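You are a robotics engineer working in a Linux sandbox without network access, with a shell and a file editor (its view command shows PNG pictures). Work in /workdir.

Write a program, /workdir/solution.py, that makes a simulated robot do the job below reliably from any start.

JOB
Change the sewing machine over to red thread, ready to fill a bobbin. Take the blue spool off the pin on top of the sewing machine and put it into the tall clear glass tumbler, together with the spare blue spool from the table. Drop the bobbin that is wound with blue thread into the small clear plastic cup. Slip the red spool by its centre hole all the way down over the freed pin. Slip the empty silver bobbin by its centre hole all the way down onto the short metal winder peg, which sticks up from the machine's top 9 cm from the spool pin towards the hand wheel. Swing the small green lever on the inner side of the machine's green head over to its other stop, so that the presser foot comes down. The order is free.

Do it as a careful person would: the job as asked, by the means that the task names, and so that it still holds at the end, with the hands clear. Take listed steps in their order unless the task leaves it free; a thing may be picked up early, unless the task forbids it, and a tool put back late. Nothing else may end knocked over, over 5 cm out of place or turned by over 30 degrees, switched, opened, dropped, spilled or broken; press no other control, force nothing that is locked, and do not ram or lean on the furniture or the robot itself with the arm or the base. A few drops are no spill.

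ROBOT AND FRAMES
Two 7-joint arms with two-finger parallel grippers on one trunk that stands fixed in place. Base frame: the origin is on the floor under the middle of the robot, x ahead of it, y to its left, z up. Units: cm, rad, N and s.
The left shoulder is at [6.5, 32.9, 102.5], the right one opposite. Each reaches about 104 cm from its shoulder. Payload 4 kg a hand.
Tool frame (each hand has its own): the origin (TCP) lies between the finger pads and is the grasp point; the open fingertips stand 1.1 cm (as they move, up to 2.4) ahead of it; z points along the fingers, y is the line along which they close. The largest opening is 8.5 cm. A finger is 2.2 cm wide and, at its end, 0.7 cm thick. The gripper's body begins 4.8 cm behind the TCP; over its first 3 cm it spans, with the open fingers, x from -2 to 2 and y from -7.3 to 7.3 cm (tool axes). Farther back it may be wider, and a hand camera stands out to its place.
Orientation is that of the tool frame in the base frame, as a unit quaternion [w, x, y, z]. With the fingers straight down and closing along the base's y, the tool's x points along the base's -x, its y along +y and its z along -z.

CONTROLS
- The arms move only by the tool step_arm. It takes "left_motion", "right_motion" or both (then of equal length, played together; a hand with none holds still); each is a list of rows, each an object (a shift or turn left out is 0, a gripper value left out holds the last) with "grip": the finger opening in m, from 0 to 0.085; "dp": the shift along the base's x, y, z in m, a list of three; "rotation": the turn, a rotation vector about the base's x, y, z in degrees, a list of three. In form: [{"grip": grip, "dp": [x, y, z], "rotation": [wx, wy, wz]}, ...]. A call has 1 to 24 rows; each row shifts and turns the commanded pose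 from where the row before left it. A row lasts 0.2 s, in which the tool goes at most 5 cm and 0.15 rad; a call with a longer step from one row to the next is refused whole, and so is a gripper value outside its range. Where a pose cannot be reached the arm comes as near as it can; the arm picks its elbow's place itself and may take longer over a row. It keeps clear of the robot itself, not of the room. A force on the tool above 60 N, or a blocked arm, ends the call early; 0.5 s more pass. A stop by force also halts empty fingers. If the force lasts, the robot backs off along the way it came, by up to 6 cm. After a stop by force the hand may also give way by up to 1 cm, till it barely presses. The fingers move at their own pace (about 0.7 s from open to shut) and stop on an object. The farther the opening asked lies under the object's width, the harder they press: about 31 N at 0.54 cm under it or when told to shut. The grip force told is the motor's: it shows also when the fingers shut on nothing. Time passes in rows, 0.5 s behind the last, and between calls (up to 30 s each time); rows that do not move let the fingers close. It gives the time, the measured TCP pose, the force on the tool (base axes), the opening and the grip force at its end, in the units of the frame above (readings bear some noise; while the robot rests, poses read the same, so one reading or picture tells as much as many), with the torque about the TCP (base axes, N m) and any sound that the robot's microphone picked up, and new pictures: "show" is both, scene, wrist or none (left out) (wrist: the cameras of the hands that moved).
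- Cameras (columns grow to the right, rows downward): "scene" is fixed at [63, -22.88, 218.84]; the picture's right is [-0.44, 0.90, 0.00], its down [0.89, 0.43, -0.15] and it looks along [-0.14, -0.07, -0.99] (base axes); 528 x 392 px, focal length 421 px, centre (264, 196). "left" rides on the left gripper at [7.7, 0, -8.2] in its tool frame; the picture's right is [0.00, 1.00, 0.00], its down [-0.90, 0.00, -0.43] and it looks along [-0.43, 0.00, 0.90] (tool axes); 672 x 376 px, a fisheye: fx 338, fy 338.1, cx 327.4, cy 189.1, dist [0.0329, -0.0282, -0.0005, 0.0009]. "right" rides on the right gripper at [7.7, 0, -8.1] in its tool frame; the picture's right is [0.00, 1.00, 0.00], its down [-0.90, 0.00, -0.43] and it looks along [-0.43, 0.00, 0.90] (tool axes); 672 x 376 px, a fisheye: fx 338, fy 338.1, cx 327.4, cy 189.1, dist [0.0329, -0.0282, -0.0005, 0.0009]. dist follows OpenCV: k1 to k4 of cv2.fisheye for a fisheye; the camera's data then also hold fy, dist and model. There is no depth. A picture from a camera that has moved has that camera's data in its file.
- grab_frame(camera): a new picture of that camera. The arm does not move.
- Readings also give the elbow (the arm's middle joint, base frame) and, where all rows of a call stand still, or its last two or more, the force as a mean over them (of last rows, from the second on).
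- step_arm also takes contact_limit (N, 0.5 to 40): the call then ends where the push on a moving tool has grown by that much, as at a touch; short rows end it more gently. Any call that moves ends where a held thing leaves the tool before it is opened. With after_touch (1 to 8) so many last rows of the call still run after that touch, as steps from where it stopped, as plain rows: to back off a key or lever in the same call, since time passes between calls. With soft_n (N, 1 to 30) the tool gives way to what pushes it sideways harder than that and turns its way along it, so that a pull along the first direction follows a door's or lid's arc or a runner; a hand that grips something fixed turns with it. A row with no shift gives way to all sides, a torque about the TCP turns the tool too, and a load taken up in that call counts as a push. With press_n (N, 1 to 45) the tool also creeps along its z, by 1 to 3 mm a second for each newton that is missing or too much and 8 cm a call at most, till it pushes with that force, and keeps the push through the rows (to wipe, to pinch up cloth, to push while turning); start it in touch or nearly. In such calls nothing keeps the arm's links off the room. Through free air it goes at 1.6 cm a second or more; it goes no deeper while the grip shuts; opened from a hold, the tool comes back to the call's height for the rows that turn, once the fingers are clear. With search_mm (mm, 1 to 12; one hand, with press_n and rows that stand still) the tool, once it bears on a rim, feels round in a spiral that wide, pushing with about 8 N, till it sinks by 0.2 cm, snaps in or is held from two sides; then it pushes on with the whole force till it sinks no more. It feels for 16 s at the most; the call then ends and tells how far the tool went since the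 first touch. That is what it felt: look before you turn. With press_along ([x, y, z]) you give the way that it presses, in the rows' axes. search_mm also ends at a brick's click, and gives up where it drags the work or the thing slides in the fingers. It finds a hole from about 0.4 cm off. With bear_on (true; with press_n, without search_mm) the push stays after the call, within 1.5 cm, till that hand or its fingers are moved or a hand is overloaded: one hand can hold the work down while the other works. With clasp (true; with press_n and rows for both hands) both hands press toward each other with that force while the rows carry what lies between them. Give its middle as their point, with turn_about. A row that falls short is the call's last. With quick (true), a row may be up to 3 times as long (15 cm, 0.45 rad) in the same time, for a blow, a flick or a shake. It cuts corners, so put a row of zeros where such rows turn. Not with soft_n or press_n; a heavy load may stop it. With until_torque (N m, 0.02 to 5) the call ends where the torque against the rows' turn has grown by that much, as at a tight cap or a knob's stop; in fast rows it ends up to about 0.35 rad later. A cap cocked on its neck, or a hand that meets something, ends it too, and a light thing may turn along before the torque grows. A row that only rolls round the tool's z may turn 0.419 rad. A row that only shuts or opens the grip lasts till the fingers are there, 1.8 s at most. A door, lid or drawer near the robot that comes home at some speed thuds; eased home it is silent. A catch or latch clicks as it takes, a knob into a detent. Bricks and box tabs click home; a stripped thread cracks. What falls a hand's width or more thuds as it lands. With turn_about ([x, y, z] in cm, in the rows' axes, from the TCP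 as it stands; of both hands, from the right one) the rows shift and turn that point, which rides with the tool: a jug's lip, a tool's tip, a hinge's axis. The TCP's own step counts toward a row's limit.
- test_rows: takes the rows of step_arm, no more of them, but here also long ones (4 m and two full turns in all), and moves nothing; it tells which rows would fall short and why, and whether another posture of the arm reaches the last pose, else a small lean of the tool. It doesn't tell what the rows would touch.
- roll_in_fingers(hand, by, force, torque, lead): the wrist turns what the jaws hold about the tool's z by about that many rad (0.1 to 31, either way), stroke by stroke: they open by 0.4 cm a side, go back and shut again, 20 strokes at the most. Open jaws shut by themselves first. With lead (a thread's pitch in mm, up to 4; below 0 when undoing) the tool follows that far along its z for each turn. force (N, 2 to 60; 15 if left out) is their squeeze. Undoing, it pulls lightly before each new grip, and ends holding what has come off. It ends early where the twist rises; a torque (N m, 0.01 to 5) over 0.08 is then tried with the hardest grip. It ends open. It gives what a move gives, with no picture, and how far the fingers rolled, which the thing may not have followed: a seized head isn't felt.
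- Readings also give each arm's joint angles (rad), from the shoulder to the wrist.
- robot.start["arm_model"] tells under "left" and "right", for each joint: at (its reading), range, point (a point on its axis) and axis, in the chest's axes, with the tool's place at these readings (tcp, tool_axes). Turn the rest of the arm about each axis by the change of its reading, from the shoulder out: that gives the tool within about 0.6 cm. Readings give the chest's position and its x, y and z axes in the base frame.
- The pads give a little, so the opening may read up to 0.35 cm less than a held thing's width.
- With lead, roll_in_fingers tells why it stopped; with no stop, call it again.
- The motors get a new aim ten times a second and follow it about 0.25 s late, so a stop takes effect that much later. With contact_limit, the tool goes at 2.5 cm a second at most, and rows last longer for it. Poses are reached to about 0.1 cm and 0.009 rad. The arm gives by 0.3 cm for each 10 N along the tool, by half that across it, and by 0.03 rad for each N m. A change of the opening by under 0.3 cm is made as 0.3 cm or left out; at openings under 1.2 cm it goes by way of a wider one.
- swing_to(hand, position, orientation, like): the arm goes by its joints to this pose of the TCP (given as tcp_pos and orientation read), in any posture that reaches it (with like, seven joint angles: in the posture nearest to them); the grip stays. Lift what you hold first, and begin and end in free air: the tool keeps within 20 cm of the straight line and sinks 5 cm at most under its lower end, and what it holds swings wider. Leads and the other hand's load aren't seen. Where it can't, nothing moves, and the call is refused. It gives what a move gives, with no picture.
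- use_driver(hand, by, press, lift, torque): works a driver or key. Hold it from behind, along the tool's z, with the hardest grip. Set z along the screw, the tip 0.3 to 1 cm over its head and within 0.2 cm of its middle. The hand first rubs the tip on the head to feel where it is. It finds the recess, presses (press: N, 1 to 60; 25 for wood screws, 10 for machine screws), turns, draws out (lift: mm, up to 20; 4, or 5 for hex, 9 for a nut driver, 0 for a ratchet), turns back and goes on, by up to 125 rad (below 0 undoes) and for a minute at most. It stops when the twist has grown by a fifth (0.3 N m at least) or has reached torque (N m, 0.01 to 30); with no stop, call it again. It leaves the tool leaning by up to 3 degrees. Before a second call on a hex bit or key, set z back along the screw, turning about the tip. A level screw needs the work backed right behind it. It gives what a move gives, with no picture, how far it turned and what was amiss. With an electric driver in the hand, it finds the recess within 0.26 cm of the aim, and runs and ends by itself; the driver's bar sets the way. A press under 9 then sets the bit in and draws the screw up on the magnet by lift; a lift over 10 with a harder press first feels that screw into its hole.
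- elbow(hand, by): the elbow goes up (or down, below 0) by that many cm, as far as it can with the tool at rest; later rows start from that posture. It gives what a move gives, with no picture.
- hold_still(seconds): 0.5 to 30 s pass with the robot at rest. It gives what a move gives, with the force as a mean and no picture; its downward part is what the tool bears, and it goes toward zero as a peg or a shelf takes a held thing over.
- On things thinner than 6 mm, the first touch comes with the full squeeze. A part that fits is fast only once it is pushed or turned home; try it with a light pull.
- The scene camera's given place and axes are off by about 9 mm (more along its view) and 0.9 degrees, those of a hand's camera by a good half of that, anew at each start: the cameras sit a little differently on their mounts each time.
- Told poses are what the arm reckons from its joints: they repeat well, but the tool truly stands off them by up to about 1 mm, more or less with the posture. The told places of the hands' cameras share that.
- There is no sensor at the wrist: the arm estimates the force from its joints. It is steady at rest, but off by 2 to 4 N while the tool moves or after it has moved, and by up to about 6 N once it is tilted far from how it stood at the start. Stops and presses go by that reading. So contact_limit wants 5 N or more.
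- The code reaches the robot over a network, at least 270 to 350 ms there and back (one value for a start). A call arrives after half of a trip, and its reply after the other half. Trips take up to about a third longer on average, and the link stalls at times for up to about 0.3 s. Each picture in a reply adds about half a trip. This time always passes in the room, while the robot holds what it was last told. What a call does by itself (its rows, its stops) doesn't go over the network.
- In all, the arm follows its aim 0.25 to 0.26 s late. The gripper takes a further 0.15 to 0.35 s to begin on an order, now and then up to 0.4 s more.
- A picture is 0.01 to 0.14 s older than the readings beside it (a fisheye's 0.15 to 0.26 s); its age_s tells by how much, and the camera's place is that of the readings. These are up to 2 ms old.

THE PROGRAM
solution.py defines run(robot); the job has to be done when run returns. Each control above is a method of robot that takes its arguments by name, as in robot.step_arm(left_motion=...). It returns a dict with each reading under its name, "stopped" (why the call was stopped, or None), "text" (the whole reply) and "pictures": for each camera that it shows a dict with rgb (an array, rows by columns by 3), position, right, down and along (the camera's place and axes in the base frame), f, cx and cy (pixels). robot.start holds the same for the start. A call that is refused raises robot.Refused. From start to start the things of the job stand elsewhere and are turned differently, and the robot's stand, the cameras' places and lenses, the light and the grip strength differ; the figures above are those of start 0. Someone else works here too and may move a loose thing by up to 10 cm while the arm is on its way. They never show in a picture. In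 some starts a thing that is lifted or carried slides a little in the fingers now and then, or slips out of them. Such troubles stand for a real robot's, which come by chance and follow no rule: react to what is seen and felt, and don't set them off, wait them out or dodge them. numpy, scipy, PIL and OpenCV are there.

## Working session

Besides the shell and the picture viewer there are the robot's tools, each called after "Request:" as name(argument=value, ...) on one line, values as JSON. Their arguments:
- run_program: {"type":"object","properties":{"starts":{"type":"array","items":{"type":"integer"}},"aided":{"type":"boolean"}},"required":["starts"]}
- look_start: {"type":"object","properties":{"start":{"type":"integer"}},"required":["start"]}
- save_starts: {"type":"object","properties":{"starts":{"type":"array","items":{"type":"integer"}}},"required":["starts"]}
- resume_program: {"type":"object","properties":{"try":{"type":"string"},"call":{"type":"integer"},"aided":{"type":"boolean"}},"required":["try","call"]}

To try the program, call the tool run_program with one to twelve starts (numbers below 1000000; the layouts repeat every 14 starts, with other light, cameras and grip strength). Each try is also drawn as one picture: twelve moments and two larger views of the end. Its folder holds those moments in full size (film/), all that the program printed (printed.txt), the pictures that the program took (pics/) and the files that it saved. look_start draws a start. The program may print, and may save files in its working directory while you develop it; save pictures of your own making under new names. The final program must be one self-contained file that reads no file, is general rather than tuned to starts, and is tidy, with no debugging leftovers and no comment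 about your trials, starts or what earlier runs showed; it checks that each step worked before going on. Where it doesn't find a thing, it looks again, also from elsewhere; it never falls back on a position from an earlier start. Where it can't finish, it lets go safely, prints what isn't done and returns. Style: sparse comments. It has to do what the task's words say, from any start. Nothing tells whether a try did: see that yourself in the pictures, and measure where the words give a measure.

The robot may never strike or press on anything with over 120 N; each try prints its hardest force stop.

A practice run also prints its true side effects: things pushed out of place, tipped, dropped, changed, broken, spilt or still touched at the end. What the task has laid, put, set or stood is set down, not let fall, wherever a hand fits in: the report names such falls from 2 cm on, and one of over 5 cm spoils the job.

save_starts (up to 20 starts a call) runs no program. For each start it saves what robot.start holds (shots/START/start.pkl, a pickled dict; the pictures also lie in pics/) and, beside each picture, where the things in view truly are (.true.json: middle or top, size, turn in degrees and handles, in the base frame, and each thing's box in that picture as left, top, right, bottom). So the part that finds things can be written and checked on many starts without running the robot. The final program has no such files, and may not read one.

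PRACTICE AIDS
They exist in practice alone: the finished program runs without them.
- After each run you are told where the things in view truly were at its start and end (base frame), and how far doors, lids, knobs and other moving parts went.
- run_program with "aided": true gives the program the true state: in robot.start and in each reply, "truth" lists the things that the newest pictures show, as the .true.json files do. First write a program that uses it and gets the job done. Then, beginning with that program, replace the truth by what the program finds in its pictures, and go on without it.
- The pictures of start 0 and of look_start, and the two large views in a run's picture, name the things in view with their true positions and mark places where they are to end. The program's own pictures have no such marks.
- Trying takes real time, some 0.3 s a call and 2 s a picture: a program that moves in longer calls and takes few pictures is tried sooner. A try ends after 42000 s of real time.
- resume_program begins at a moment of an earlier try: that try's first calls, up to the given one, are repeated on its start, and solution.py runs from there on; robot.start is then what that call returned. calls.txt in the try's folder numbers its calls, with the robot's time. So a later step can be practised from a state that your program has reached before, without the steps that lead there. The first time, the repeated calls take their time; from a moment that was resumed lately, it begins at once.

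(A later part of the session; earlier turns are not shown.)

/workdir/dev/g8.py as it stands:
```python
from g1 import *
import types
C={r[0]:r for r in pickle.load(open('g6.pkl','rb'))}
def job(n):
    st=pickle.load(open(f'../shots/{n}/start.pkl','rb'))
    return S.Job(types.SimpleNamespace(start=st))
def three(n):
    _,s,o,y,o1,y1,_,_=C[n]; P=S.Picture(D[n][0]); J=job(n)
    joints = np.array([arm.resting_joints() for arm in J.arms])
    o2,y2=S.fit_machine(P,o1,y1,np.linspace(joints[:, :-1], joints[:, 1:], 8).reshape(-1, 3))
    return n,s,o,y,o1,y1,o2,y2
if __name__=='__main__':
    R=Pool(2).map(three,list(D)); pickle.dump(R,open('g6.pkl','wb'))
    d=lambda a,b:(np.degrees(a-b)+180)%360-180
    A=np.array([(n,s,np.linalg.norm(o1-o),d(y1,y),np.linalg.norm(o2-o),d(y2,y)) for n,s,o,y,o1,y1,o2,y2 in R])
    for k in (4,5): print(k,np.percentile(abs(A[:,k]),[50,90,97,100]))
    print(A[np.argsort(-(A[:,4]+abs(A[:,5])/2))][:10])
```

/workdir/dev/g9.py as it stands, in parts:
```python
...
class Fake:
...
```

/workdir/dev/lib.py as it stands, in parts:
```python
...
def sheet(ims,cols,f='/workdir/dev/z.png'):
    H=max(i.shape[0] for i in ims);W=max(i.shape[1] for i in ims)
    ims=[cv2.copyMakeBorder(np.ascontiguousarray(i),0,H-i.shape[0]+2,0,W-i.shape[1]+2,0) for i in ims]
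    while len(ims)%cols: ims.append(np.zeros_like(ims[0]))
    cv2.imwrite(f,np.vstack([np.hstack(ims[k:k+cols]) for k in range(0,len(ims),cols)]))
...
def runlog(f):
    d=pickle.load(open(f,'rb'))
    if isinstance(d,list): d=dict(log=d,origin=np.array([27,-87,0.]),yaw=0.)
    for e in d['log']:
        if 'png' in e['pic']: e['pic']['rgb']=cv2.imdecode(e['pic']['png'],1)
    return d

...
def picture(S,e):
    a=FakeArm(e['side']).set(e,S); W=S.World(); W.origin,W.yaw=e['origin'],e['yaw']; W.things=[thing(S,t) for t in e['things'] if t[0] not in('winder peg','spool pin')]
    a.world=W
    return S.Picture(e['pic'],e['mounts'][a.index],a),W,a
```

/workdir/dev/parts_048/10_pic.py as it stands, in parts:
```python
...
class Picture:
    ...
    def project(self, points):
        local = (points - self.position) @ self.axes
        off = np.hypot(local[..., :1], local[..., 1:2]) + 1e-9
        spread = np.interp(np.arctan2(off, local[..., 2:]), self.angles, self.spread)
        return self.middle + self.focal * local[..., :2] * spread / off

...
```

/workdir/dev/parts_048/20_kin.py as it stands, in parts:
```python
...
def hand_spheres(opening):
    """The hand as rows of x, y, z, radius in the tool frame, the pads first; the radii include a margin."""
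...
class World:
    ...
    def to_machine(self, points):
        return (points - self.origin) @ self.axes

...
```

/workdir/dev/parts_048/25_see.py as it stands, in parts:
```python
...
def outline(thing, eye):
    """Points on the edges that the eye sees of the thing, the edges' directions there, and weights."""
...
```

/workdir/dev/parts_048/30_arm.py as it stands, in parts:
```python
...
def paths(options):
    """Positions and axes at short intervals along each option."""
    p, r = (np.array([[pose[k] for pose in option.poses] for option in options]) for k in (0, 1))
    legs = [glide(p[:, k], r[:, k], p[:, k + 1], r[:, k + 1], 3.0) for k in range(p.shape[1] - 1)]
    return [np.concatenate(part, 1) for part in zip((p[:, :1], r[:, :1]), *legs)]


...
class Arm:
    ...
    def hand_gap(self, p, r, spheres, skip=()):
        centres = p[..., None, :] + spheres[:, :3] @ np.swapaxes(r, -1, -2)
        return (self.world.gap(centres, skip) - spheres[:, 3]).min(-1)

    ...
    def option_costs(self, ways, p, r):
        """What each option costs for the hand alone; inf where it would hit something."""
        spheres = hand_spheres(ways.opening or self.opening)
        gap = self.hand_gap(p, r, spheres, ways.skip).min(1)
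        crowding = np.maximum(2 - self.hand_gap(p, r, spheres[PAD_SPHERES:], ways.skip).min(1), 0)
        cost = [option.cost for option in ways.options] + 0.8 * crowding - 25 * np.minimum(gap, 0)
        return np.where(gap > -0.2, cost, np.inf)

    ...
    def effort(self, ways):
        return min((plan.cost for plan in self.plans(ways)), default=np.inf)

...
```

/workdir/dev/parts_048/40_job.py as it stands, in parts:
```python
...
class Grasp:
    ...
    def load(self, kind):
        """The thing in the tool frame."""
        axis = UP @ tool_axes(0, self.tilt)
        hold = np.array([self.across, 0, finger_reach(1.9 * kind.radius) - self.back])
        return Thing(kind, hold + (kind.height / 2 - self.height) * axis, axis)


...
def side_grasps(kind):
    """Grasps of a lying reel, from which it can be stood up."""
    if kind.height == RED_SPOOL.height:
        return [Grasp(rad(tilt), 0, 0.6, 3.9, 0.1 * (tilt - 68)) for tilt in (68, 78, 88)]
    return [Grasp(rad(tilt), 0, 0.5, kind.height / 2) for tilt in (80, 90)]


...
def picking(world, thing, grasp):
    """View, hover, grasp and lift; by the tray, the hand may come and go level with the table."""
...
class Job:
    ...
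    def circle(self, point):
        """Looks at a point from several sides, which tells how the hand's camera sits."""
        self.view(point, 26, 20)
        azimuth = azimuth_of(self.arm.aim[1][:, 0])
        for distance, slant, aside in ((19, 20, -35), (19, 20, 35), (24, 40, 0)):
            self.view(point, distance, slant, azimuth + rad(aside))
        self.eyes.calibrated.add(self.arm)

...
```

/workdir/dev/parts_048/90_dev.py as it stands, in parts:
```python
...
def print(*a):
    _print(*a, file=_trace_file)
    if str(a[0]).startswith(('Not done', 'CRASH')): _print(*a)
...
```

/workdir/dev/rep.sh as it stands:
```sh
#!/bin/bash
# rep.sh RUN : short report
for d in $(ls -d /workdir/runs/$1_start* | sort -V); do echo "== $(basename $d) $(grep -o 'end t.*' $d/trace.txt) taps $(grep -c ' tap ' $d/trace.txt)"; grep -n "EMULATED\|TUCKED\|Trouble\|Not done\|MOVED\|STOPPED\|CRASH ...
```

Request:
run_program(starts=[1015,1016,1017,1018,1019,1020,1021,1028])

```text
start 1015: the program ran to its end; ended at 396 s after 236 calls; force stops 0; side effects: none; picture: runs/049_start1015/film.png
truly, at the start (base frame, cm): thread spool middle [46.0, 77.1, 111.5], turned -135.0 degrees; tumbler middle [13.9, 66.4, 84.6], turned 39.0 degrees; thread spool middle [8.3, 75.0, 82.5], turned -147.0 degrees; bobbin middle [4.7, 84.6, 80.6], turned -107.0 degrees; dosing cup middle [-1.8, 75.0, 82.6], turned 14.0 degrees; thread spool middle [24.5, 56.7, 82.5], turned 173.0 degrees; spool pin top [46.0, 77.1, 109.1], turned -45.0 degrees; bobbin middle [16.8, 56.4, 80.6], turned 165.0 degrees; bobbin winder top [50.6, 69.6, 109.4], turned -45.0 degrees; presser foot lever middle [31.4, 80.5, 97.7], turned to 50.0 degrees (shut 0.0, open 50.0); sewing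 machine run button middle [26.3, 84.2, 98.5], slid to -0.0 (shut 0.0, open 0.3); bobbin winder slider middle [46.2, 69.9, 109.8], slid to 0.0 (shut 0.0, open 2.0); sewing machine speed dial middle [45.5, 63.2, 99.0], turned to 55.0 degrees (shut 0.0, open 110.0); bobbin cover middle [26.7, 84.0, 87.6], slid to 0.0 (shut 0.0, open 3.6); sewing machine middle [35.2, 79.0, 96.7], turned -45.0 degrees; bobbin winder spindle middle [50.6, 69.6, 109.7], turned to 0.0 degrees (shut 0.0, open 360.0)
truly, at the end (base frame, cm): tumbler middle [13.9, 66.4, 84.6], turned 39.0 degrees; dosing cup middle [-1.8, 75.0, 82.6], turned 14.0 degrees; thread spool middle [46.0, 77.0, 111.5], turned 123.0 degrees; spool pin top [46.0, 77.1, 109.1], turned -45.0 degrees; bobbin middle [50.6, 69.7, 110.0], turned 105.0 degrees; bobbin winder top [50.6, 69.7, 109.4], turned -49.0 degrees; presser foot lever middle [31.5, 80.6, 96.0], turned to -0.0 degrees (shut 0.0, open 50.0); sewing machine run button middle [26.3, 84.2, 98.5], slid to -0.0 (shut 0.0, open 0.3); bobbin winder slider middle [46.2, 69.9, 109.8], slid to 0.0 (shut 0.0, open 2.0); sewing machine speed dial middle [45.5, 63.2, 99.0], turned to 55.0 degrees (shut 0.0, open 110.0); bobbin cover middle [26.7, 84.0, 87.6], slid to 0.0 (shut 0.0, open 3.6); sewing machine middle [35.2, 79.0, 96.7], turned -45.0 degrees; bobbin winder spindle middle [50.6, 69.7, 109.7], turned to -4.0 degrees (shut 0.0, open 360.0); sewing machine power switch middle [47.7, 61.1, 90.5], turned to -0.0 degrees (shut 0.0, open 50.0); sewing machine hand wheel middle [56.9, 63.3, 102.5], turned to 0.0 degrees (shut 0.0, open 360.0)
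truly, parts that move: presser foot lever turns from 0 (shut) to 50 (open) degrees: 50 at the start, -0 to 50 on the way, -0 at the end; sewing machine run button slides from 0 (shut) to 3 (open) mm: -0 at the start, -0 to -0 on the way, -0 at the end; bobbin winder slider slides from 0 (shut) to 20 (open) mm: 0 at the start, 0 to 0 on the way, 0 at the end; sewing machine speed dial turns from 0 (shut) to 110 (open) degrees: 55 at the start, 55 to 55 on the way, 55 at the end; bobbin cover slides from 0 (shut) to 36 (open) mm: 0 at the start, 0 to 0 on the way, 0 at the end; bobbin winder spindle turns from 0 (shut) to 360 (open) degrees: 0 at the start, -4.1 to 0 on the way, -4 at the end; sewing machine hand wheel turns from 0 (shut) to 360 (open) degrees: -0 at the start, -0 to -0 on the way, 0 at the end; sewing machine power switch turns from 0 (shut) to 50 (open) degrees: -0 at the start, -0 to -0 on the way, -0 at the end

start 1016: the program ran to its end; ended at 402 s after 239 calls; force stops 0; side effects: none; picture: runs/049_start1016/film.png
truly, at the start (base frame, cm): thread spool middle [12.0, -92.0, 111.5], turned 90.0 degrees; tumbler middle [29.2, -58.9, 84.6], turned 178.0 degrees; thread spool middle [40.1, -63.0, 82.5], turned -115.0 degrees; bobbin middle [45.0, -68.3, 80.6], turned -1.0 degrees; dosing cup middle [52.4, -68.5, 82.6], turned 57.0 degrees; thread spool middle [10.5, -64.2, 82.5], turned 152.0 degrees; spool pin top [12.0, -92.0, 109.1], turned 180.0 degrees; bobbin middle [19.2, -62.3, 80.6], turned -15.0 degrees; bobbin winder top [3.5, -90.0, 109.4], turned 180.0 degrees; presser foot lever middle [24.7, -84.1, 97.7], turned to 50.0 degrees (shut 0.0, open 50.0)
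truly, at the end (base frame, cm): thread spool middle [30.3, -57.7, 83.7], turned -141.0 degrees; tumbler middle [29.2, -58.9, 84.6], turned 178.0 degrees; thread spool middle [28.2, -60.1, 83.7], turned -93.0 degrees; bobbin middle [52.4, -68.5, 81.0], turned 11.0 degrees; dosing cup middle [52.4, -68.5, 82.6], turned 57.0 degrees; thread spool middle [12.0, -92.1, 111.5], turned 100.0 degrees; spool pin top [12.0, -92.0, 109.1], turned -180.0 degrees; bobbin middle [3.5, -90.0, 110.0], turned -58.0 degrees; bobbin winder top [3.5, -90.0, 109.4], turned -176.0 degrees; presser foot lever middle [24.7, -84.2, 96.0], turned to -0.0 degrees (shut 0.0, open 50.0)
truly, parts that move: presser foot lever turns from 0 (shut) to 50 (open) degrees: 50 at the start, -0 to 50 on the way, -0 at the end; sewing machine run button slides from 0 (shut) to 3 (open) mm: -0 at the start, -0 to -0 on the way, -0 at the end; sewing machine needle bar slides from 0 (shut) to 14 (open) mm: -0 at the start, -0 to -0 on the way, -0 at the end; bobbin winder slider slides from 0 (shut) to 20 (open) mm: 0 at the start, 0 to 0 on the way, 0 at the end; bobbin cover slides from 0 (shut) to 36 (open) mm: 0 at the start, 0 to 0 on the way, 0 at the end; presser foot slides from 0 (shut) to 12 (open) mm: 12 at the start, -0 to 12 on the way, -0 at the end; bobbin winder spindle turns from 0 (shut) to 360 (open) degrees: 0 at the start, -1.8 to 4 on the way, 3.8 at the end; sewing machine hand wheel turns from 0 (shut) to 360 (open) degrees: -0 at the start, -0 to -0 on the way, 0 at the end

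start 1017: the program ran to its end; ended at 411 s after 249 calls; force stops 0; side effects: none; picture: runs/049_start1017/film.png
truly, at the start (base frame, cm): thread spool middle [57.0, -57.0, 111.5], turned 90.0 degrees; tumbler middle [67.5, -25.2, 84.6], turned 85.0 degrees; thread spool middle [82.1, -20.3, 82.5], turned -95.0 degrees; bobbin middle [91.1, -32.7, 80.6], turned 154.0 degrees; dosing cup middle [93.5, -24.2, 82.6], turned 66.0 degrees; thread spool middle [57.6, -34.5, 82.5], turned -27.0 degrees; spool pin top [57.0, -57.0, 109.1], turned 180.0 degrees; bobbin middle [60.5, -27.0, 80.6], turned 9.0 degrees; bobbin winder top [48.5, -55.0, 109.4], turned 180.0 degrees; presser foot lever middle [69.7, -49.1, 97.7], turned to 50.0 degrees (shut 0.0, open 50.0); sewing machine hand wheel middle [39.6, -55.0, 102.5], turned to -0.0 degrees (shut 0.0, open 360.0); sewing machine plug middle [35.0, -83.7, 100.0], turned -180.0 degrees; bobbin winder spindle middle [48.5, -55.0, 109.7], turned to 0.0 degrees (shut 0.0, open 360.0); bobbin winder slider middle [51.8, -52.1, 109.8], slid to 0.0 (shut 0.0, open 2.0); sewing machine cord middle [38.2, -76.4, 84.1]; sewing machine speed dial middle [47.5, -46.9, 99.0], turned to 55.0 degrees (shut 0.0, open 110.0)
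truly, at the end (base frame, cm): thread spool middle [68.5, -26.4, 83.7], turned 69.0 degrees; tumbler middle [67.5, -25.2, 84.6], turned 85.0 degrees; thread spool middle [66.4, -24.1, 83.7], turned -135.0 degrees; bobbin middle [92.9, -23.3, 81.0], turned -97.0 degrees; dosing cup middle [93.5, -24.2, 82.6], turned 66.0 degrees; thread spool middle [57.1, -57.0, 111.5], turned -22.0 degrees; spool pin top [57.0, -57.0, 109.1], turned 180.0 degrees; bobbin middle [48.5, -55.0, 110.0], turned -20.0 degrees; bobbin winder top [48.5, -55.0, 109.4], turned 177.0 degrees; presser foot lever middle [69.7, -49.2, 96.0], turned to -0.0 degrees (shut 0.0, open 50.0); sewing machine hand wheel middle [39.6, -55.0, 102.5], turned to -0.0 degrees (shut 0.0, open 360.0); sewing machine plug middle [35.0, -83.7, 100.0], turned -180.0 degrees; bobbin winder slider middle [51.8, -52.1, 109.8], slid to 0.0 (shut 0.0, open 2.0); sewing machine cord middle [38.2, -76.4, 84.1]; sewing machine speed dial middle [47.5, -46.9, 99.0], turned to 55.0 degrees (shut 0.0, open 110.0); sewing machine power switch middle [44.5, -46.9, 90.5], turned to -0.0 degrees (shut 0.0, open 50.0)
truly, parts that move: presser foot lever turns from 0 (shut) to 50 (open) degrees: 50 at the start, -0 to 50 on the way, -0 at the end; sewing machine hand wheel turns from 0 (shut) to 360 (open) degrees: -0 at the start, -0 to -0 on the way, -0 at the end; bobbin winder spindle turns from 0 (shut) to 360 (open) degrees: 0 at the start, -3.6 to 0.3 on the way, -3 at the end; bobbin winder slider slides from 0 (shut) to 20 (open) mm: 0 at the start, 0 to 0 on the way, 0 at the end; sewing machine speed dial turns from 0 (shut) to 110 (open) degrees: 55 at the start, 55 to 55 on the way, 55 at the end; sewing machine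 power switch turns from 0 (shut) to 50 (open) degrees: -0 at the start, -0 to -0 on the way, -0 at the end; needle drawer slides from 0 (shut) to 336 (open) mm: 0 at the start, 0 to 0 on the way, 0 at the end; sewing machine run button slides from 0 (shut) to 3 (open) mm: -0 at the start, -0 to -0 on the way, -0 at the end

start 1018: the program ran to its end; ended at 503 s after 265 calls; force stops 0; side effects: none; picture: runs/049_start1018/film.png
truly, at the start (base frame, cm): thread spool middle [80.6, -14.1, 111.5], turned 135.0 degrees; tumbler middle [68.7, 15.4, 84.6], turned 153.0 degrees; thread spool middle [76.5, 30.8, 82.5], turned -54.0 degrees; bobbin middle [88.4, 29.4, 80.6], turned -130.0 degrees; dosing cup middle [99.0, 26.2, 82.6], turned 51.0 degrees; thread spool middle [51.5, 3.0, 82.5], turned -108.0 degrees; spool pin top [80.6, -14.1, 109.1], turned -135.0 degrees; bobbin middle [63.6, 5.6, 80.6], turned -4.0 degrees; bobbin winder top [73.2, -18.7, 109.4], turned -135.0 degrees; presser foot lever middle [84.0, 0.4, 97.7], turned to 50.0 degrees (shut 0.0, open 50.0); sewing machine hand wheel middle [66.9, -25.1, 102.5], turned to -0.0 degrees (shut 0.0, open 360.0); bobbin winder spindle middle [73.2, -18.7, 109.7], turned to 0.0 degrees (shut 0.0, open 360.0); sewing machine speed dial middle [66.7, -13.7, 99.0], turned to 55.0 degrees (shut 0.0, open 110.0); bobbin winder slider middle [73.5, -14.4, 109.8], slid to 0.0 (shut 0.0, open 2.0); sewing machine power switch middle [64.6, -15.8, 90.5], turned to -0.0 degrees (shut 0.0, open 50.0); thimble middle [42.4, -7.1, 81.0], turned 135.0 degrees
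truly, at the end (base frame, cm): thread spool middle [69.7, 16.6, 83.7], turned 160.0 degrees; tumbler middle [68.7, 15.4, 84.6], turned 152.0 degrees; thread spool middle [67.3, 14.5, 83.7], turned -79.0 degrees; bobbin middle [98.9, 26.2, 81.0], turned -147.0 degrees; dosing cup middle [99.0, 26.2, 82.6], turned 50.0 degrees; thread spool middle [80.6, -14.1, 111.5], turned -162.0 degrees; spool pin top [80.6, -14.1, 109.1], turned -135.0 degrees; bobbin middle [73.2, -18.7, 110.0], turned -15.0 degrees; bobbin winder top [73.2, -18.7, 109.4], turned -139.0 degrees; presser foot lever middle [84.1, 0.4, 96.0], turned to -0.0 degrees (shut 0.0, open 50.0); sewing machine hand wheel middle [66.9, -25.1, 102.5], turned to 0.0 degrees (shut 0.0, open 360.0); bobbin winder spindle middle [73.2, -18.7, 109.7], turned to -4.3 degrees (shut 0.0, open 360.0); sewing machine speed dial middle [66.7, -13.7, 99.0], turned to 55.0 degrees (shut 0.0, open 110.0); bobbin winder slider middle [73.5, -14.4, 109.8], slid to 0.0 (shut 0.0, open 2.0); sewing machine power switch middle [64.6, -15.8, 90.5], turned to -0.0 degrees (shut 0.0, open 50.0); sewing machine plug middle [83.9, -48.6, 100.0], turned -135.0 degrees
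truly, parts that move: presser foot lever turns from 0 (shut) to 50 (open) degrees: 50 at the start, -0 to 50 on the way, -0 at the end; sewing machine hand wheel turns from 0 (shut) to 360 (open) degrees: -0 at the start, -0 to -0 on the way, 0 at the end; bobbin winder spindle turns from 0 (shut) to 360 (open) degrees: 0 at the start, -4.4 to 0.4 on the way, -4.3 at the end; sewing machine speed dial turns from 0 (shut) to 110 (open) degrees: 55 at the start, 55 to 55 on the way, 55 at the end; bobbin winder slider slides from 0 (shut) to 20 (open) mm: 0 at the start, 0 to 0 on the way, 0 at the end; sewing machine power switch turns from 0 (shut) to 50 (open) degrees: -0 at the start, -0 to -0 on the way, -0 at the end; needle drawer slides from 0 (shut) to 336 (open) mm: 0 at the start, 0 to 0 on the way, 0 at the end; sewing machine run button slides from 0 (shut) to 3 (open) mm: -0 at the start, -0 to -0 on the way, -0 at the end

start 1019: the program ran to its end; ended at 1715 s after 668 calls; force stops 0; side effects: empty bobbin on the floor; picture: runs/049_start1019/film.png
truly, at the start (base frame, cm): thread spool middle [73.5, -14.1, 111.5], turned 135.0 degrees; tumbler middle [71.7, 33.9, 84.6], turned -149.0 degrees; thread spool middle [73.6, 21.6, 82.5], turned -148.0 degrees; bobbin middle [81.5, 25.7, 80.6], turned -144.0 degrees; dosing cup middle [85.8, 33.9, 82.6], turned -71.0 degrees; thread spool middle [48.3, 8.8, 82.5], turned -40.0 degrees; spool pin top [73.5, -14.1, 109.1], turned -135.0 degrees; bobbin middle [58.8, 10.7, 80.6], turned 119.0 degrees; bobbin winder top [66.1, -18.7, 109.4], turned -135.0 degrees; presser foot lever middle [76.9, 0.4, 97.7], turned to 50.0 degrees (shut 0.0, open 50.0); sewing machine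 hand wheel middle [59.8, -25.1, 102.5], turned to -0.0 degrees (shut 0.0, open 360.0); bobbin winder spindle middle [66.1, -18.7, 109.7], turned to 0.0 degrees (shut 0.0, open 360.0); bobbin winder slider middle [66.4, -14.4, 109.8], slid to 0.0 (shut 0.0, open 2.0); sewing machine speed dial middle [59.6, -13.7, 99.0], turned to 55.0 degrees (shut 0.0, open 110.0); sewing machine power switch middle [57.6, -15.8, 90.5], turned to -0.0 degrees (shut 0.0, open 50.0); sewing machine plug middle [76.9, -48.6, 100.0], turned -135.0 degrees
truly, at the end (base frame, cm): thread spool middle [72.8, 34.9, 83.7], turned -139.0 degrees; tumbler middle [71.7, 33.9, 84.6], turned -149.0 degrees; thread spool middle [70.6, 32.7, 83.7], turned -137.0 degrees; bobbin middle [86.2, 34.3, 81.0], turned 145.0 degrees; dosing cup middle [85.9, 33.8, 82.6], turned -71.0 degrees; thread spool middle [70.4, -12.0, 110.3], turned -118.0 degrees; spool pin top [73.6, -14.2, 109.1], turned -135.0 degrees; bobbin winder top [66.1, -18.7, 109.4], turned -135.0 degrees; presser foot lever middle [77.1, 0.3, 96.0], turned to -0.0 degrees (shut 0.0, open 50.0); sewing machine hand wheel middle [59.8, -25.1, 102.5], turned to 0.0 degrees (shut 0.0, open 360.0); bobbin winder spindle middle [66.1, -18.7, 109.7], turned to 0.0 degrees (shut 0.0, open 360.0); bobbin winder slider middle [66.4, -14.4, 109.8], slid to 0.0 (shut 0.0, open 2.0); sewing machine speed dial middle [59.7, -13.7, 99.0], turned to 55.0 degrees (shut 0.0, open 110.0); sewing machine power switch middle [57.6, -15.8, 90.5], turned to -0.0 degrees (shut 0.0, open 50.0); sewing machine plug middle [76.9, -48.6, 100.0], turned -135.0 degrees; sewing machine middle [75.5, -3.4, 96.7], turned -135.0 degrees
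truly, parts that move: presser foot lever turns from 0 (shut) to 50 (open) degrees: 50 at the start, -0 to 50 on the way, -0 at the end; sewing machine hand wheel turns from 0 (shut) to 360 (open) degrees: -0 at the start, -0 to -0 on the way, 0 at the end; bobbin winder spindle turns from 0 (shut) to 360 (open) degrees: 0 at the start, 0 to 0 on the way, 0 at the end; bobbin winder slider slides from 0 (shut) to 20 (open) mm: 0 at the start, 0 to 0 on the way, 0 at the end; sewing machine speed dial turns from 0 (shut) to 110 (open) degrees: 55 at the start, 55 to 55 on the way, 55 at the end; sewing machine power switch turns from 0 (shut) to 50 (open) degrees: -0 at the start, -0 to -0 on the way, -0 at the end; sewing machine run button slides from 0 (shut) to 3 (open) mm: -0 at the start, -0 to -0 on the way, -0 at the end; bobbin cover slides from 0 (shut) to 36 (open) mm: 0 at the start, 0 to 0 on the way, 0 at the end
Not done: red spool onto the pin
Not done: empty bobbin onto the winder peg

start 1020: the program ran to its end; ended at 380 s after 238 calls; force stops 0; side effects: none; picture: runs/049_start1020/film.png
truly, at the start (base frame, cm): thread spool middle [47.0, -57.0, 111.5], turned 90.0 degrees; tumbler middle [60.5, -25.3, 84.6], turned 138.0 degrees; thread spool middle [74.6, -29.0, 82.5], turned -88.0 degrees; bobbin middle [78.9, -32.8, 80.6], turned 112.0 degrees; dosing cup middle [86.8, -39.4, 82.6], turned 63.0 degrees; thread spool middle [40.7, -26.5, 82.5], turned -130.0 degrees; spool pin top [47.0, -57.0, 109.1], turned 180.0 degrees; bobbin middle [49.0, -33.7, 80.6], turned 115.0 degrees; bobbin winder top [38.5, -55.0, 109.4], turned 180.0 degrees; presser foot lever middle [59.7, -49.1, 97.7], turned to 50.0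 degrees (shut 0.0, open 50.0); sewing machine hand wheel middle [29.6, -55.0, 102.5], turned to -0.0 degrees (shut 0.0, open 360.0); sewing machine plug middle [25.0, -83.7, 100.0], turned -180.0 degrees; bobbin winder spindle middle [38.5, -55.0, 109.7], turned to 0.0 degrees (shut 0.0, open 360.0); bobbin winder slider middle [41.8, -52.1, 109.8], slid to 0.0 (shut 0.0, open 2.0); sewing machine speed dial middle [37.5, -46.9, 99.0], turned to 55.0 degrees (shut 0.0, open 110.0); sewing machine cord middle [28.2, -76.4, 84.1]
truly, at the end (base frame, cm): thread spool middle [61.3, -26.6, 83.7], turned 91.0 degrees; tumbler middle [60.5, -25.3, 84.6], turned 138.0 degrees; thread spool middle [59.7, -23.9, 83.7], turned -111.0 degrees; bobbin middle [86.5, -40.4, 81.0], turned -97.0 degrees; dosing cup middle [86.8, -39.5, 82.6], turned 63.0 degrees; thread spool middle [47.0, -57.0, 111.5], turned -125.0 degrees; spool pin top [47.0, -57.0, 109.1], turned -180.0 degrees; bobbin middle [38.5, -55.0, 110.0], turned 75.0 degrees; bobbin winder top [38.5, -55.0, 109.4], turned -180.0 degrees; presser foot lever middle [59.7, -49.2, 96.0], turned to -0.0 degrees (shut 0.0, open 50.0); sewing machine hand wheel middle [29.6, -55.0, 102.5], turned to -0.0 degrees (shut 0.0, open 360.0); sewing machine plug middle [25.0, -83.7, 100.0], turned -180.0 degrees; bobbin winder slider middle [41.8, -52.1, 109.8], slid to 0.0 (shut 0.0, open 2.0); sewing machine speed dial middle [37.5, -46.9, 99.0], turned to 55.0 degrees (shut 0.0, open 110.0); sewing machine cord middle [28.2, -76.4, 84.1]; sewing machine power switch middle [34.5, -46.9, 90.5], turned to -0.0 degrees (shut 0.0, open 50.0)
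truly, parts that move: presser foot lever turns from 0 (shut) to 50 (open) degrees: 50 at the start, -0 to 50 on the way, -0 at the end; sewing machine hand wheel turns from 0 (shut) to 360 (open) degrees: -0 at the start, -0 to -0 on the way, -0 at the end; bobbin winder spindle turns from 0 (shut) to 360 (open) degrees: 0 at the start, -0.2 to 0.1 on the way, 0.1 at the end; bobbin winder slider slides from 0 (shut) to 20 (open) mm: 0 at the start, 0 to 0 on the way, 0 at the end; sewing machine speed dial turns from 0 (shut) to 110 (open) degrees: 55 at the start, 55 to 55 on the way, 55 at the end; sewing machine power switch turns from 0 (shut) to 50 (open) degrees: -0 at the start, -0 to -0 on the way, -0 at the end; needle drawer slides from 0 (shut) to 336 (open) mm: 0 at the start, 0 to 0 on the way, 0 at the end; sewing machine run button slides from 0 (shut) to 3 (open) mm: -0 at the start, -0 to -0 on the way, -0 at the end

start 1021: the program ran to its end; ended at 483 s after 269 calls; force stops 0; side effects: none; picture: runs/049_start1021/film.png
truly, at the start (base frame, cm): thread spool middle [87.7, -21.2, 111.5], turned 135.0 degrees; tumbler middle [75.9, 14.1, 84.6], turned 149.0 degrees; thread spool middle [85.5, 18.6, 82.5], turned 148.0 degrees; bobbin middle [97.6, 19.4, 80.6], turned -147.0 degrees; dosing cup middle [89.9, 27.0, 82.6], turned -93.0 degrees; thread spool middle [61.8, -2.7, 82.5], turned 63.0 degrees; spool pin top [87.7, -21.2, 109.1], turned -135.0 degrees; bobbin middle [72.8, -1.0, 80.6], turned -108.0 degrees; bobbin winder top [80.3, -25.8, 109.4], turned -135.0 degrees; presser foot lever middle [91.1, -6.6, 97.7], turned to 50.0 degrees (shut 0.0, open 50.0); sewing machine hand wheel middle [73.9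, -32.1, 102.5], turned to -0.0 degrees (shut 0.0, open 360.0); sewing machine speed dial middle [73.8, -20.8, 99.0], turned to 55.0 degrees (shut 0.0, open 110.0); bobbin winder spindle middle [80.3, -25.8, 109.7], turned to 0.0 degrees (shut 0.0, open 360.0); sewing machine power switch middle [71.7, -22.9, 90.5], turned to -0.0 degrees (shut 0.0, open 50.0); bobbin winder slider middle [80.5, -21.4, 109.8], slid to 0.0 (shut 0.0, open 2.0); thimble middle [49.5, -14.1, 81.0], turned 135.0 degrees
truly, at the end (base frame, cm): thread spool middle [80.7, 6.9, 83.7], turned 132.0 degrees; tumbler middle [79.4, 6.5, 84.6], turned 150.0 degrees; thread spool middle [77.8, 6.2, 83.7], turned 125.0 degrees; bobbin middle [90.1, 26.8, 81.3], turned 116.0 degrees; dosing cup middle [89.9, 27.0, 82.6], turned -93.0 degrees; thread spool middle [87.7, -21.1, 111.5], turned 64.0 degrees; spool pin top [87.7, -21.2, 109.1], turned -135.0 degrees; bobbin middle [80.3, -25.8, 110.0], turned -103.0 degrees; bobbin winder top [80.3, -25.8, 109.4], turned -137.0 degrees; presser foot lever middle [91.2, -6.7, 96.0], turned to -0.0 degrees (shut 0.0, open 50.0); sewing machine hand wheel middle [73.9, -32.1, 102.5], turned to 0.0 degrees (shut 0.0, open 360.0); sewing machine speed dial middle [73.8, -20.8, 99.0], turned to 55.0 degrees (shut 0.0, open 110.0); bobbin winder spindle middle [80.3, -25.8, 109.7], turned to -1.6 degrees (shut 0.0, open 360.0); sewing machine power switch middle [71.7, -22.9, 90.5], turned to -0.0 degrees (shut 0.0, open 50.0); bobbin winder slider middle [80.5, -21.4, 109.8], slid to 0.0 (shut 0.0, open 2.0); thimble middle [49.5, -14.1, 81.0], turned 135.0 degrees
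truly, parts that move: presser foot lever turns from 0 (shut) to 50 (open) degrees: 50 at the start, -0 to 50 on the way, -0 at the end; sewing machine hand wheel turns from 0 (shut) to 360 (open) degrees: -0 at the start, -0 to -0 on the way, 0 at the end; sewing machine speed dial turns from 0 (shut) to 110 (open) degrees: 55 at the start, 55 to 55 on the way, 55 at the end; bobbin winder spindle turns from 0 (shut) to 360 (open) degrees: 0 at the start, -1.8 to 0 on the way, -1.6 at the end; sewing machine power switch turns from 0 (shut) to 50 (open) degrees: -0 at the start, -0 to -0 on the way, -0 at the end; bobbin winder slider slides from 0 (shut) to 20 (open) mm: 0 at the start, 0 to 0 on the way, 0 at the end; needle drawer slides from 0 (shut) to 336 (open) mm: 0 at the start, 0 to 0 on the way, 0 at the end; sewing machine run button slides from 0 (shut) to 3 (open) mm: -0 at the start, -0 to -0 on the way, -0 at the end

start 1028: the program ran to its end; ended at 417 s after 239 calls; force stops 0; side effects: none; picture: runs/049_start1028/film.png
truly, at the start (base frame, cm): thread spool middle [87.0, 27.0, 111.5], turned 180.0 degrees; tumbler middle [53.0, 40.7, 84.6], turned 85.0 degrees; thread spool middle [62.7, 58.5, 82.5], turned 3.0 degrees; bobbin middle [66.8, 65.1, 80.6], turned 83.0 degrees; dosing cup middle [73.1, 67.9, 82.6], turned -119.0 degrees; thread spool middle [58.6, 26.8, 82.5], turned -163.0 degrees; spool pin top [87.0, 27.0, 109.1], turned -90.0 degrees; bobbin middle [59.1, 33.7, 80.6], turned -144.0 degrees; bobbin winder top [85.0, 18.5, 109.4], turned -90.0 degrees; presser foot lever middle [79.1, 39.7, 97.7], turned to 50.0 degrees (shut 0.0, open 50.0); sewing machine speed dial middle [76.9, 17.5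, 99.0], turned to 55.0 degrees (shut 0.0, open 110.0); sewing machine run button middle [78.1, 46.0, 98.5], slid to -0.0 (shut 0.0, open 0.3)
truly, at the end (base frame, cm): thread spool middle [54.0, 42.0, 83.7], turned -140.0 degrees; tumbler middle [53.0, 40.7, 84.6], turned 85.0 degrees; dosing cup middle [73.1, 67.9, 82.6], turned -119.0 degrees; thread spool middle [87.0, 27.0, 111.5], turned 172.0 degrees; spool pin top [87.0, 27.0, 109.1], turned -90.0 degrees; bobbin middle [85.0, 18.5, 110.0], turned -164.0 degrees; bobbin winder top [85.0, 18.5, 109.4], turned -69.0 degrees; presser foot lever middle [79.2, 39.7, 96.0], turned to -0.0 degrees (shut 0.0, open 50.0); sewing machine speed dial middle [76.9, 17.5, 99.0], turned to 55.0 degrees (shut 0.0, open 110.0); sewing machine run button middle [78.1, 46.0, 98.5], slid to -0.0 (shut 0.0, open 0.3)
truly, parts that move: presser foot lever turns from 0 (shut) to 50 (open) degrees: 50 at the start, -0 to 50 on the way, -0 at the end; sewing machine speed dial turns from 0 (shut) to 110 (open) degrees: 55 at the start, 55 to 55 on the way, 55 at the end; sewing machine run button slides from 0 (shut) to 3 (open) mm: -0 at the start, -0 to -0 on the way, -0 at the end; bobbin winder slider slides from 0 (shut) to 20 (open) mm: 0 at the start, 0 to 0 on the way, 0 at the end; bobbin winder spindle turns from 0 (shut) to 360 (open) degrees: 0 at the start, 0 to 20.5 on the way, 20.5 at the end; sewing machine hand wheel turns from 0 (shut) to 360 (open) degrees: -0 at the start, -0 to -0 on the way, -0 at the end; sewing machine power switch turns from 0 (shut) to 50 (open) degrees: -0 at the start, -0 to -0 on the way, -0 at the end; needle drawer slides from 0 (shut) to 336 (open) mm: 0 at the start, 0 to 0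 on the way, 0 at the end
```

```bash
cd /workdir/dev; ./rep.sh 049 22
```

```text
== 049_start1015 end t 396.0 taps 6
== 049_start1016 end t 401.9 taps 5
== 049_start1017 end t 410.4 taps 11
== 049_start1018 end t 502.9 taps 5
== 049_start1019 end t 1714.3 taps 0
85:   STOPPED stopped in row 3 (left hand): the held thing left the tool; the commanded pose is now the measured one t 254.8
86:Trouble: the red spool left the fingers
88:lose red spool t 254.8
92:shift_aside red spool   t 261.4
101:Trouble: no grasp suits the red spool
111:   STOPPED stopped in row 9 (left hand): the held thing left the tool; the commanded pose is now the measured one t 290.9
112:   SOUND heard: thud t 290.9
113:Trouble: the empty bobbin left the fingers
115:lose empty bobbin t 290.9
116:   SOUND heard: thud, thud t 292.0
172:Trouble: the empty bobbin is not to be found
199:shift_aside red spool   t 633.7
208:Trouble: no grasp suits the red spool
211:shift_aside red spool   t 639.3
220:Trouble: no grasp suits the red spool
277:Trouble: the empty bobbin is not to be found
334:Trouble: the empty bobbin is not to be found
337:shift_aside red spool   t 1145.0
346:Trouble: no grasp suits the red spool
349:shift_aside red spool   t 1149.7
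358:Trouble: no grasp suits the red spool
415:Trouble: the empty bobbin is not to be found
== 049_start1020 end t 379.9 taps 5
== 049_start1021 end t 483.3 taps 7
46:   MOVED tumbler [ 3.52 -7.43 -0.  ]
== 049_start1028 end t 416.6 taps 8
```

```bash
cd /workdir/dev; n=$(grep -n "^mount_spool" ../runs/049_start1019/trace.txt | head -1 | cut -d: -f1); sed -n "$n,$((n+75))p" ../runs/049_start1019/trace.txt | cut -c1-150
```

```text
mount_spool t 214.3
    choose ([('l', 45), ('l', 56)], ('left', 45)) cpu0.4
pick red spool left tilt45 t 214.3
    reach left az 15 q [-1.76 -0.87 -2.41  1.33  0.23  1.34 -1.91] cpu1.0
  [29] t230 fetch.pick.approach l cpu0.6: red_spool empty_bobbin yaw 0.0
  [30] t234 fetch.pick.approach l cpu0.6: red_spool empty_bobbin yaw 0.0
    feel False left [ 0.03  0.04 -0.03] cpu0.0
    load[31] [-0.86  0.    1.81] pitch 45.0 change [-0.02  0.   -0.02] 0.0 op 3.04
    reach left az -75 q [-2.31 -0.63 -2.59  0.85 -0.4   0.95  0.11] cpu0.8
    load[32] [-0.93  0.01  1.75] pitch 45.0 change [-0.06  0.01 -0.06] 0.0 op 2.97
  [32] t252 mount_spool.thread.approach l cpu0.6: spool_pin yaw 0.0
   STOPPED stopped in row 3 (left hand): the held thing left the tool; the commanded pose is now the measured one t 254.8
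Trouble: the red spool left the fingers
recover t 254.8
lose red spool t 254.8
mount_spool t 257.7
    reach left az -75 q [-1.96 -0.27 -2.36  1.23 -0.28  0.76  0.1 ] cpu0.1
  [33] t261 locate.search.view l cpu2.9: winder_peg spool_pin red_spool yaw 0.0
shift_aside red spool   t 261.4
    choose ([('l', 68), ('l', 78), ('r', 68), ('l', 88), ('r', 78), ('r', 88)], None) cpu0.3
    choose ([('l', 68), ('l', 78), ('r', 68), ('l', 88), ('r', 78), ('r', 88)], None) cpu0.3
    choose ([('l', 68), ('l', 78), ('r', 68), ('l', 88), ('r', 78), ('r', 88)], None) cpu0.3
    choose ([('l', 68), ('l', 78), ('r', 68), ('l', 88), ('r', 78), ('r', 88)], None) cpu0.3
    choose ([('l', 68), ('l', 78), ('l', 88), ('r', 68), ('r', 78), ('r', 88)], None) cpu0.3
    choose ([('l', 68), ('l', 78), ('r', 68), ('l', 88), ('r', 78), ('r', 88)], None) cpu0.3
    choose ([('l', 68), ('l', 78), ('r', 68), ('l', 88), ('r', 78), ('r', 88)], None) cpu0.3
    choose ([('l', 68), ('l', 78), ('l', 88), ('r', 68), ('r', 78), ('r', 88)], None) cpu0.3
Trouble: no grasp suits the red spool
recover t 261.4
mount_bobbin t 269.2
    choose ([('l', 45), ('l', 56), ('r', 45)], ('left', 45)) cpu0.3
pick empty bobbin left tilt45 t 269.2
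    reach left az -45 q [-1.73 -0.52 -2.13  2.14 -0.21  0.02 -0.42] cpu0.5
  [34] t277 fetch.pick.approach l cpu0.5: tumbler blue_bobbin empty_bobbin yaw 0.0
  [35] t281 fetch.pick.approach l cpu0.7: empty_bobbin yaw 0.0
    feel False left [-0.01  0.05 -0.04] cpu0.0
    load[36] [-0.8  -0.    2.12] pitch 45.0 change [-0.01 -0.   -0.01] 0.0 op 1.85
   STOPPED stopped in row 9 (left hand): the held thing left the tool; the commanded pose is now the measured one t 290.9
   SOUND heard: thud t 290.9
Trouble: the empty bobbin left the fingers
recover t 290.9
lose empty bobbin t 290.9
   SOUND heard: thud, thud t 292.0
mount_bobbin t 293.9
    reach left az -45 q [-1.3  -0.39 -1.78  2.11 -0.01  0.35 -0.61] cpu0.7
  [37] t298 locate.search.view l cpu3.7: tumbler yaw 0.0
    reach left az -90 q [-1.28  1.   -1.42  2.12  0.84  0.23  0.33] cpu0.6
  [38] t308 locate.search.view l cpu3.4: tumbler cup blue_bobbin yaw 0.0
    reach left az -120 q [-1.12  1.33 -1.67  1.96  0.74  0.74  0.71] cpu0.1
  [39] t316 locate.search.view l cpu4.4: blue_bobbin yaw 0.0
    reach left az -90 q [-1.19  1.33 -1.57  1.52  0.78  0.76  0.7 ] cpu0.2
  [40] t324 locate.search.view l cpu2.8: tumbler cup blue_bobbin yaw 0.0
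    reach left az -135 q [-0.71  1.31 -1.63  1.87  0.77  0.7   0.67] cpu0.2
  [41] t333 locate.search.view l cpu4.4:  yaw 0.0
    reach left az -105 q [-0.79  1.02 -1.5   1.75  0.77  0.48  0.32] cpu0.1
  [42] t342 locate.search.view l cpu3.6:  yaw 0.0
    reach left az -90 q [-0.48  0.54 -1.42  1.34  0.6   0.73 -0.08] cpu0.1
  [43] t350 locate.search.view l cpu2.8: winder_peg red_spool yaw 0.0
    reach left az -75 q [-0.63  1.09 -1.1   1.33  0.87  0.33  0.12] cpu0.2
  [44] t359 locate.search.view l cpu4.3: blue_bobbin yaw 0.0
    reach left az -105 q [-0.46  1.25 -1.38  1.46  0.88  0.28  0.37] cpu0.1
  [45] t369 locate.search.view l cpu3.1:  yaw 0.0
    reach left az -90 q [-1.09  0.59 -1.52  2.11  0.65  0.41  0.04] cpu0.2
  [46] t378 locate.search.view l cpu3.5: tumbler cup blue_bobbin yaw 0.0
    reach left az -90 q [-1.29  1.01 -1.43  2.12  0.87  0.23  0.3 ] cpu0.1
  [47] t385 locate.search.view l cpu3.4: tumbler cup blue_bobbin yaw 0.0
    reach left az -90 q [-1.03  0.43 -1.55  2.21  0.6   0.29 -0.11] cpu0.1
  [48] t393 locate.search.view l cpu3.0: blue_bobbin yaw 0.0
    reach left az -90 q [-1.19  1.32 -1.55  1.52  0.76  0.74  0.71] cpu0.2
  [49] t401 locate.search.view l cpu2.6: tumbler cup blue_bobbin yaw 0.0
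    reach left az -90 q [-0.6   0.1  -1.5   2.09  0.43  0.37 -0.43] cpu0.2
  [50] t409 locate.search.view l cpu3.1:  yaw 0.0
    reach left az -90 q [-0.63  0.55 -1.11  2.02  0.74 -0.   -0.14] cpu0.1
  [51] t418 locate.search.view l cpu3.0: cup blue_bobbin yaw 0.0
    reach left az -90 q [-0.48  0.55 -1.42  1.33  0.6   0.74 -0.07] cpu0.1
  [52] t425 locate.search.view l cpu2.7: winder_peg red_spool yaw 0.0
```

```bash
cd /workdir/dev; cat > h4.py <<'EOF'
from g9 import *
L=runlog('../runs/049_start1019/log.pkl')['log']; e=L[34]
F=Fake(pickle.load(open('../shots/11/start.pkl','rb'))); J=F.job=S.Job(F); W=J.world
P,W0,a=picture(S,e); W.origin,W.yaw,W.things=W0.origin,W0.yaw,W0.things
red=[t for t in W.things if t.kind.name=='red spool'][0]
print(W.to_machine(red.centre),red.axis@W.axes)
for g in S.side_grasps(red.kind):
    ways=S.picking(W,red,g); p,r=S.paths(ways.options)
    for arm in J.arms:
        sp=S.hand_spheres(ways.opening)
        print(round(np.degrees(g.tilt)),arm.side,arm.option_costs(ways,p,r),arm.hand_gap(p,r,sp,ways.skip).min(1),arm.effort(ways))
ims=[]
for k in (32,33,43):
    P,_,_=picture(S,L[k]); im=bgr(P.rgb)
    if k>32:
        for p in P.project(S.outline(red,P.position)[0]): cv2.circle(im,tuple((p+.5).astype(int)),0,(0,255,0),-1)
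    ims.append(im)
sheet(ims,2)
EOF
python3 h4.py
```

```text
[ -0.71   3.72 110.35] [-0.3   0.95  0.  ]
68 left [0.45 0.  ] [0.07 0.52] inf
68 right [0.45 0.  ] [0.07 0.52] inf
78 left [0.23 0.  ] [0.13 0.64] inf
78 right [0.23 0.  ] [0.13 0.64] inf
88 left [0.07 0.  ] [0.17 0.77] inf
88 right [0.07 0.  ] [0.17 0.77] inf
```

View /workdir/dev/z.png

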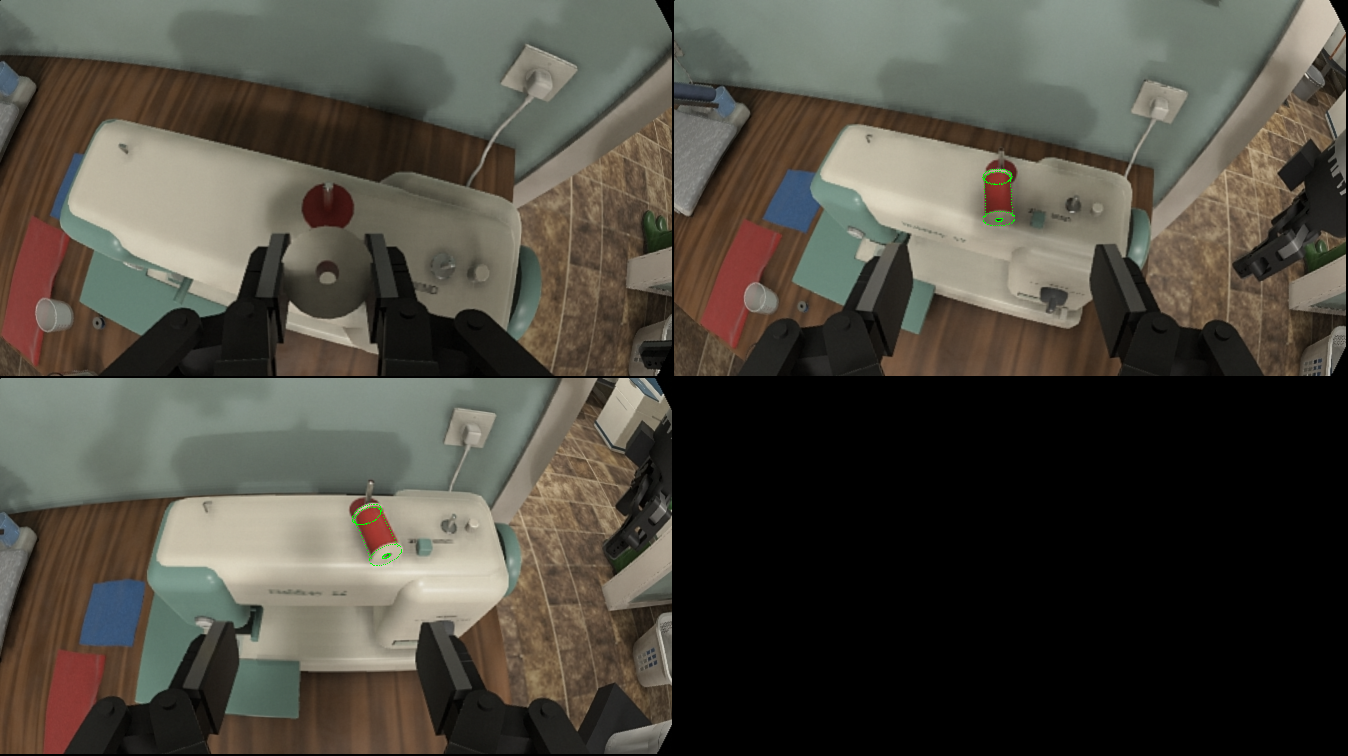

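```bash
cd /workdir/runs; for d in $(ls -d 0[1-4]*_start* | sort -V); do f=$d/trace.txt; [ -f $f ] || f=$d/printed.txt; grep -q EMULATED $f && continue; if grep -q "left the fingers" $f; then echo "== $d notdone: $(grep -c 'Not done' $f)"; grep -B4 "left the fingers" $f | grep -v "SOUND\|load\[\|^--" | cut -c1-95 | sed 's/: the held thing.*//' ; fi; done 2>/dev/null | head -120; ls -d 0[2-4]*/trace.txt | wc -l
```

```text
== 018_start7 notdone: 1
    feel False left [-0.05 -0.08  0.01] cpu0.0
   STOPPED stopped in row 5 (left hand)
Trouble: the blue bobbin left the fingers
== 018_start8 notdone: 2
    feel False left [ 0.01  0.05 -0.  ] cpu0.0
   STOPPED stopped in row 2 (right hand)
Trouble: the blue bobbin left the fingers
== 018_start10 notdone: 0
    feel False left [-0.02  0.01  0.01] cpu0.0
   STOPPED stopped in row 3 (right hand)
Trouble: the red spool left the fingers
    feel False left [ 0.   -0.05  0.01] cpu0.0
   STOPPED stopped in row 8 (right hand)
Trouble: the red spool left the fingers
== 026_start45 notdone: 0
    feel False left [-0.01  0.03 -0.02] cpu0.0
   STOPPED stopped in row 6 (right hand)
Trouble: the red spool left the fingers
== 030_start48 notdone: 0
  [25] t154 fetch.pick.approach l cpu0.5: red_spool[-0.07 -0.13] yaw 44.9
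    feel False left [ 0.06 -0.05  0.01] cpu0.0
   STOPPED stopped in row 7 (left hand)
Trouble: the red spool left the fingers
== 030_start54 notdone: 0
    feel False left [-0.01  0.03  0.04] cpu0.0
   STOPPED stopped in row 9 (right hand)
Trouble: the blue spool left the fingers
== 031_start49 notdone: 0
    feel False left [-0.01  0.04  0.03] cpu0.0
   STOPPED stopped in row 17 (left hand)
Trouble: the empty bobbin left the fingers
== 045_start1014 notdone: 0
  [24] t184 fetch.pick.approach l cpu0.5: red_spool yaw 44.8
    feel False left [-0.06 -0.01 -0.02] cpu0.0
   STOPPED stopped in row 9 (left hand)
Trouble: the red spool left the fingers
== 049_start1019 notdone: 2
    reach left az -75 q [-2.31 -0.63 -2.59  0.85 -0.4   0.95  0.11] cpu0.8
  [32] t252 mount_spool.thread.approach l cpu0.6: spool_pin yaw 0.0
   STOPPED stopped in row 3 (left hand)
Trouble: the red spool left the fingers
    feel False left [-0.01  0.05 -0.04] cpu0.0
   STOPPED stopped in row 9 (left hand)
Trouble: the empty bobbin left the fingers
77
```

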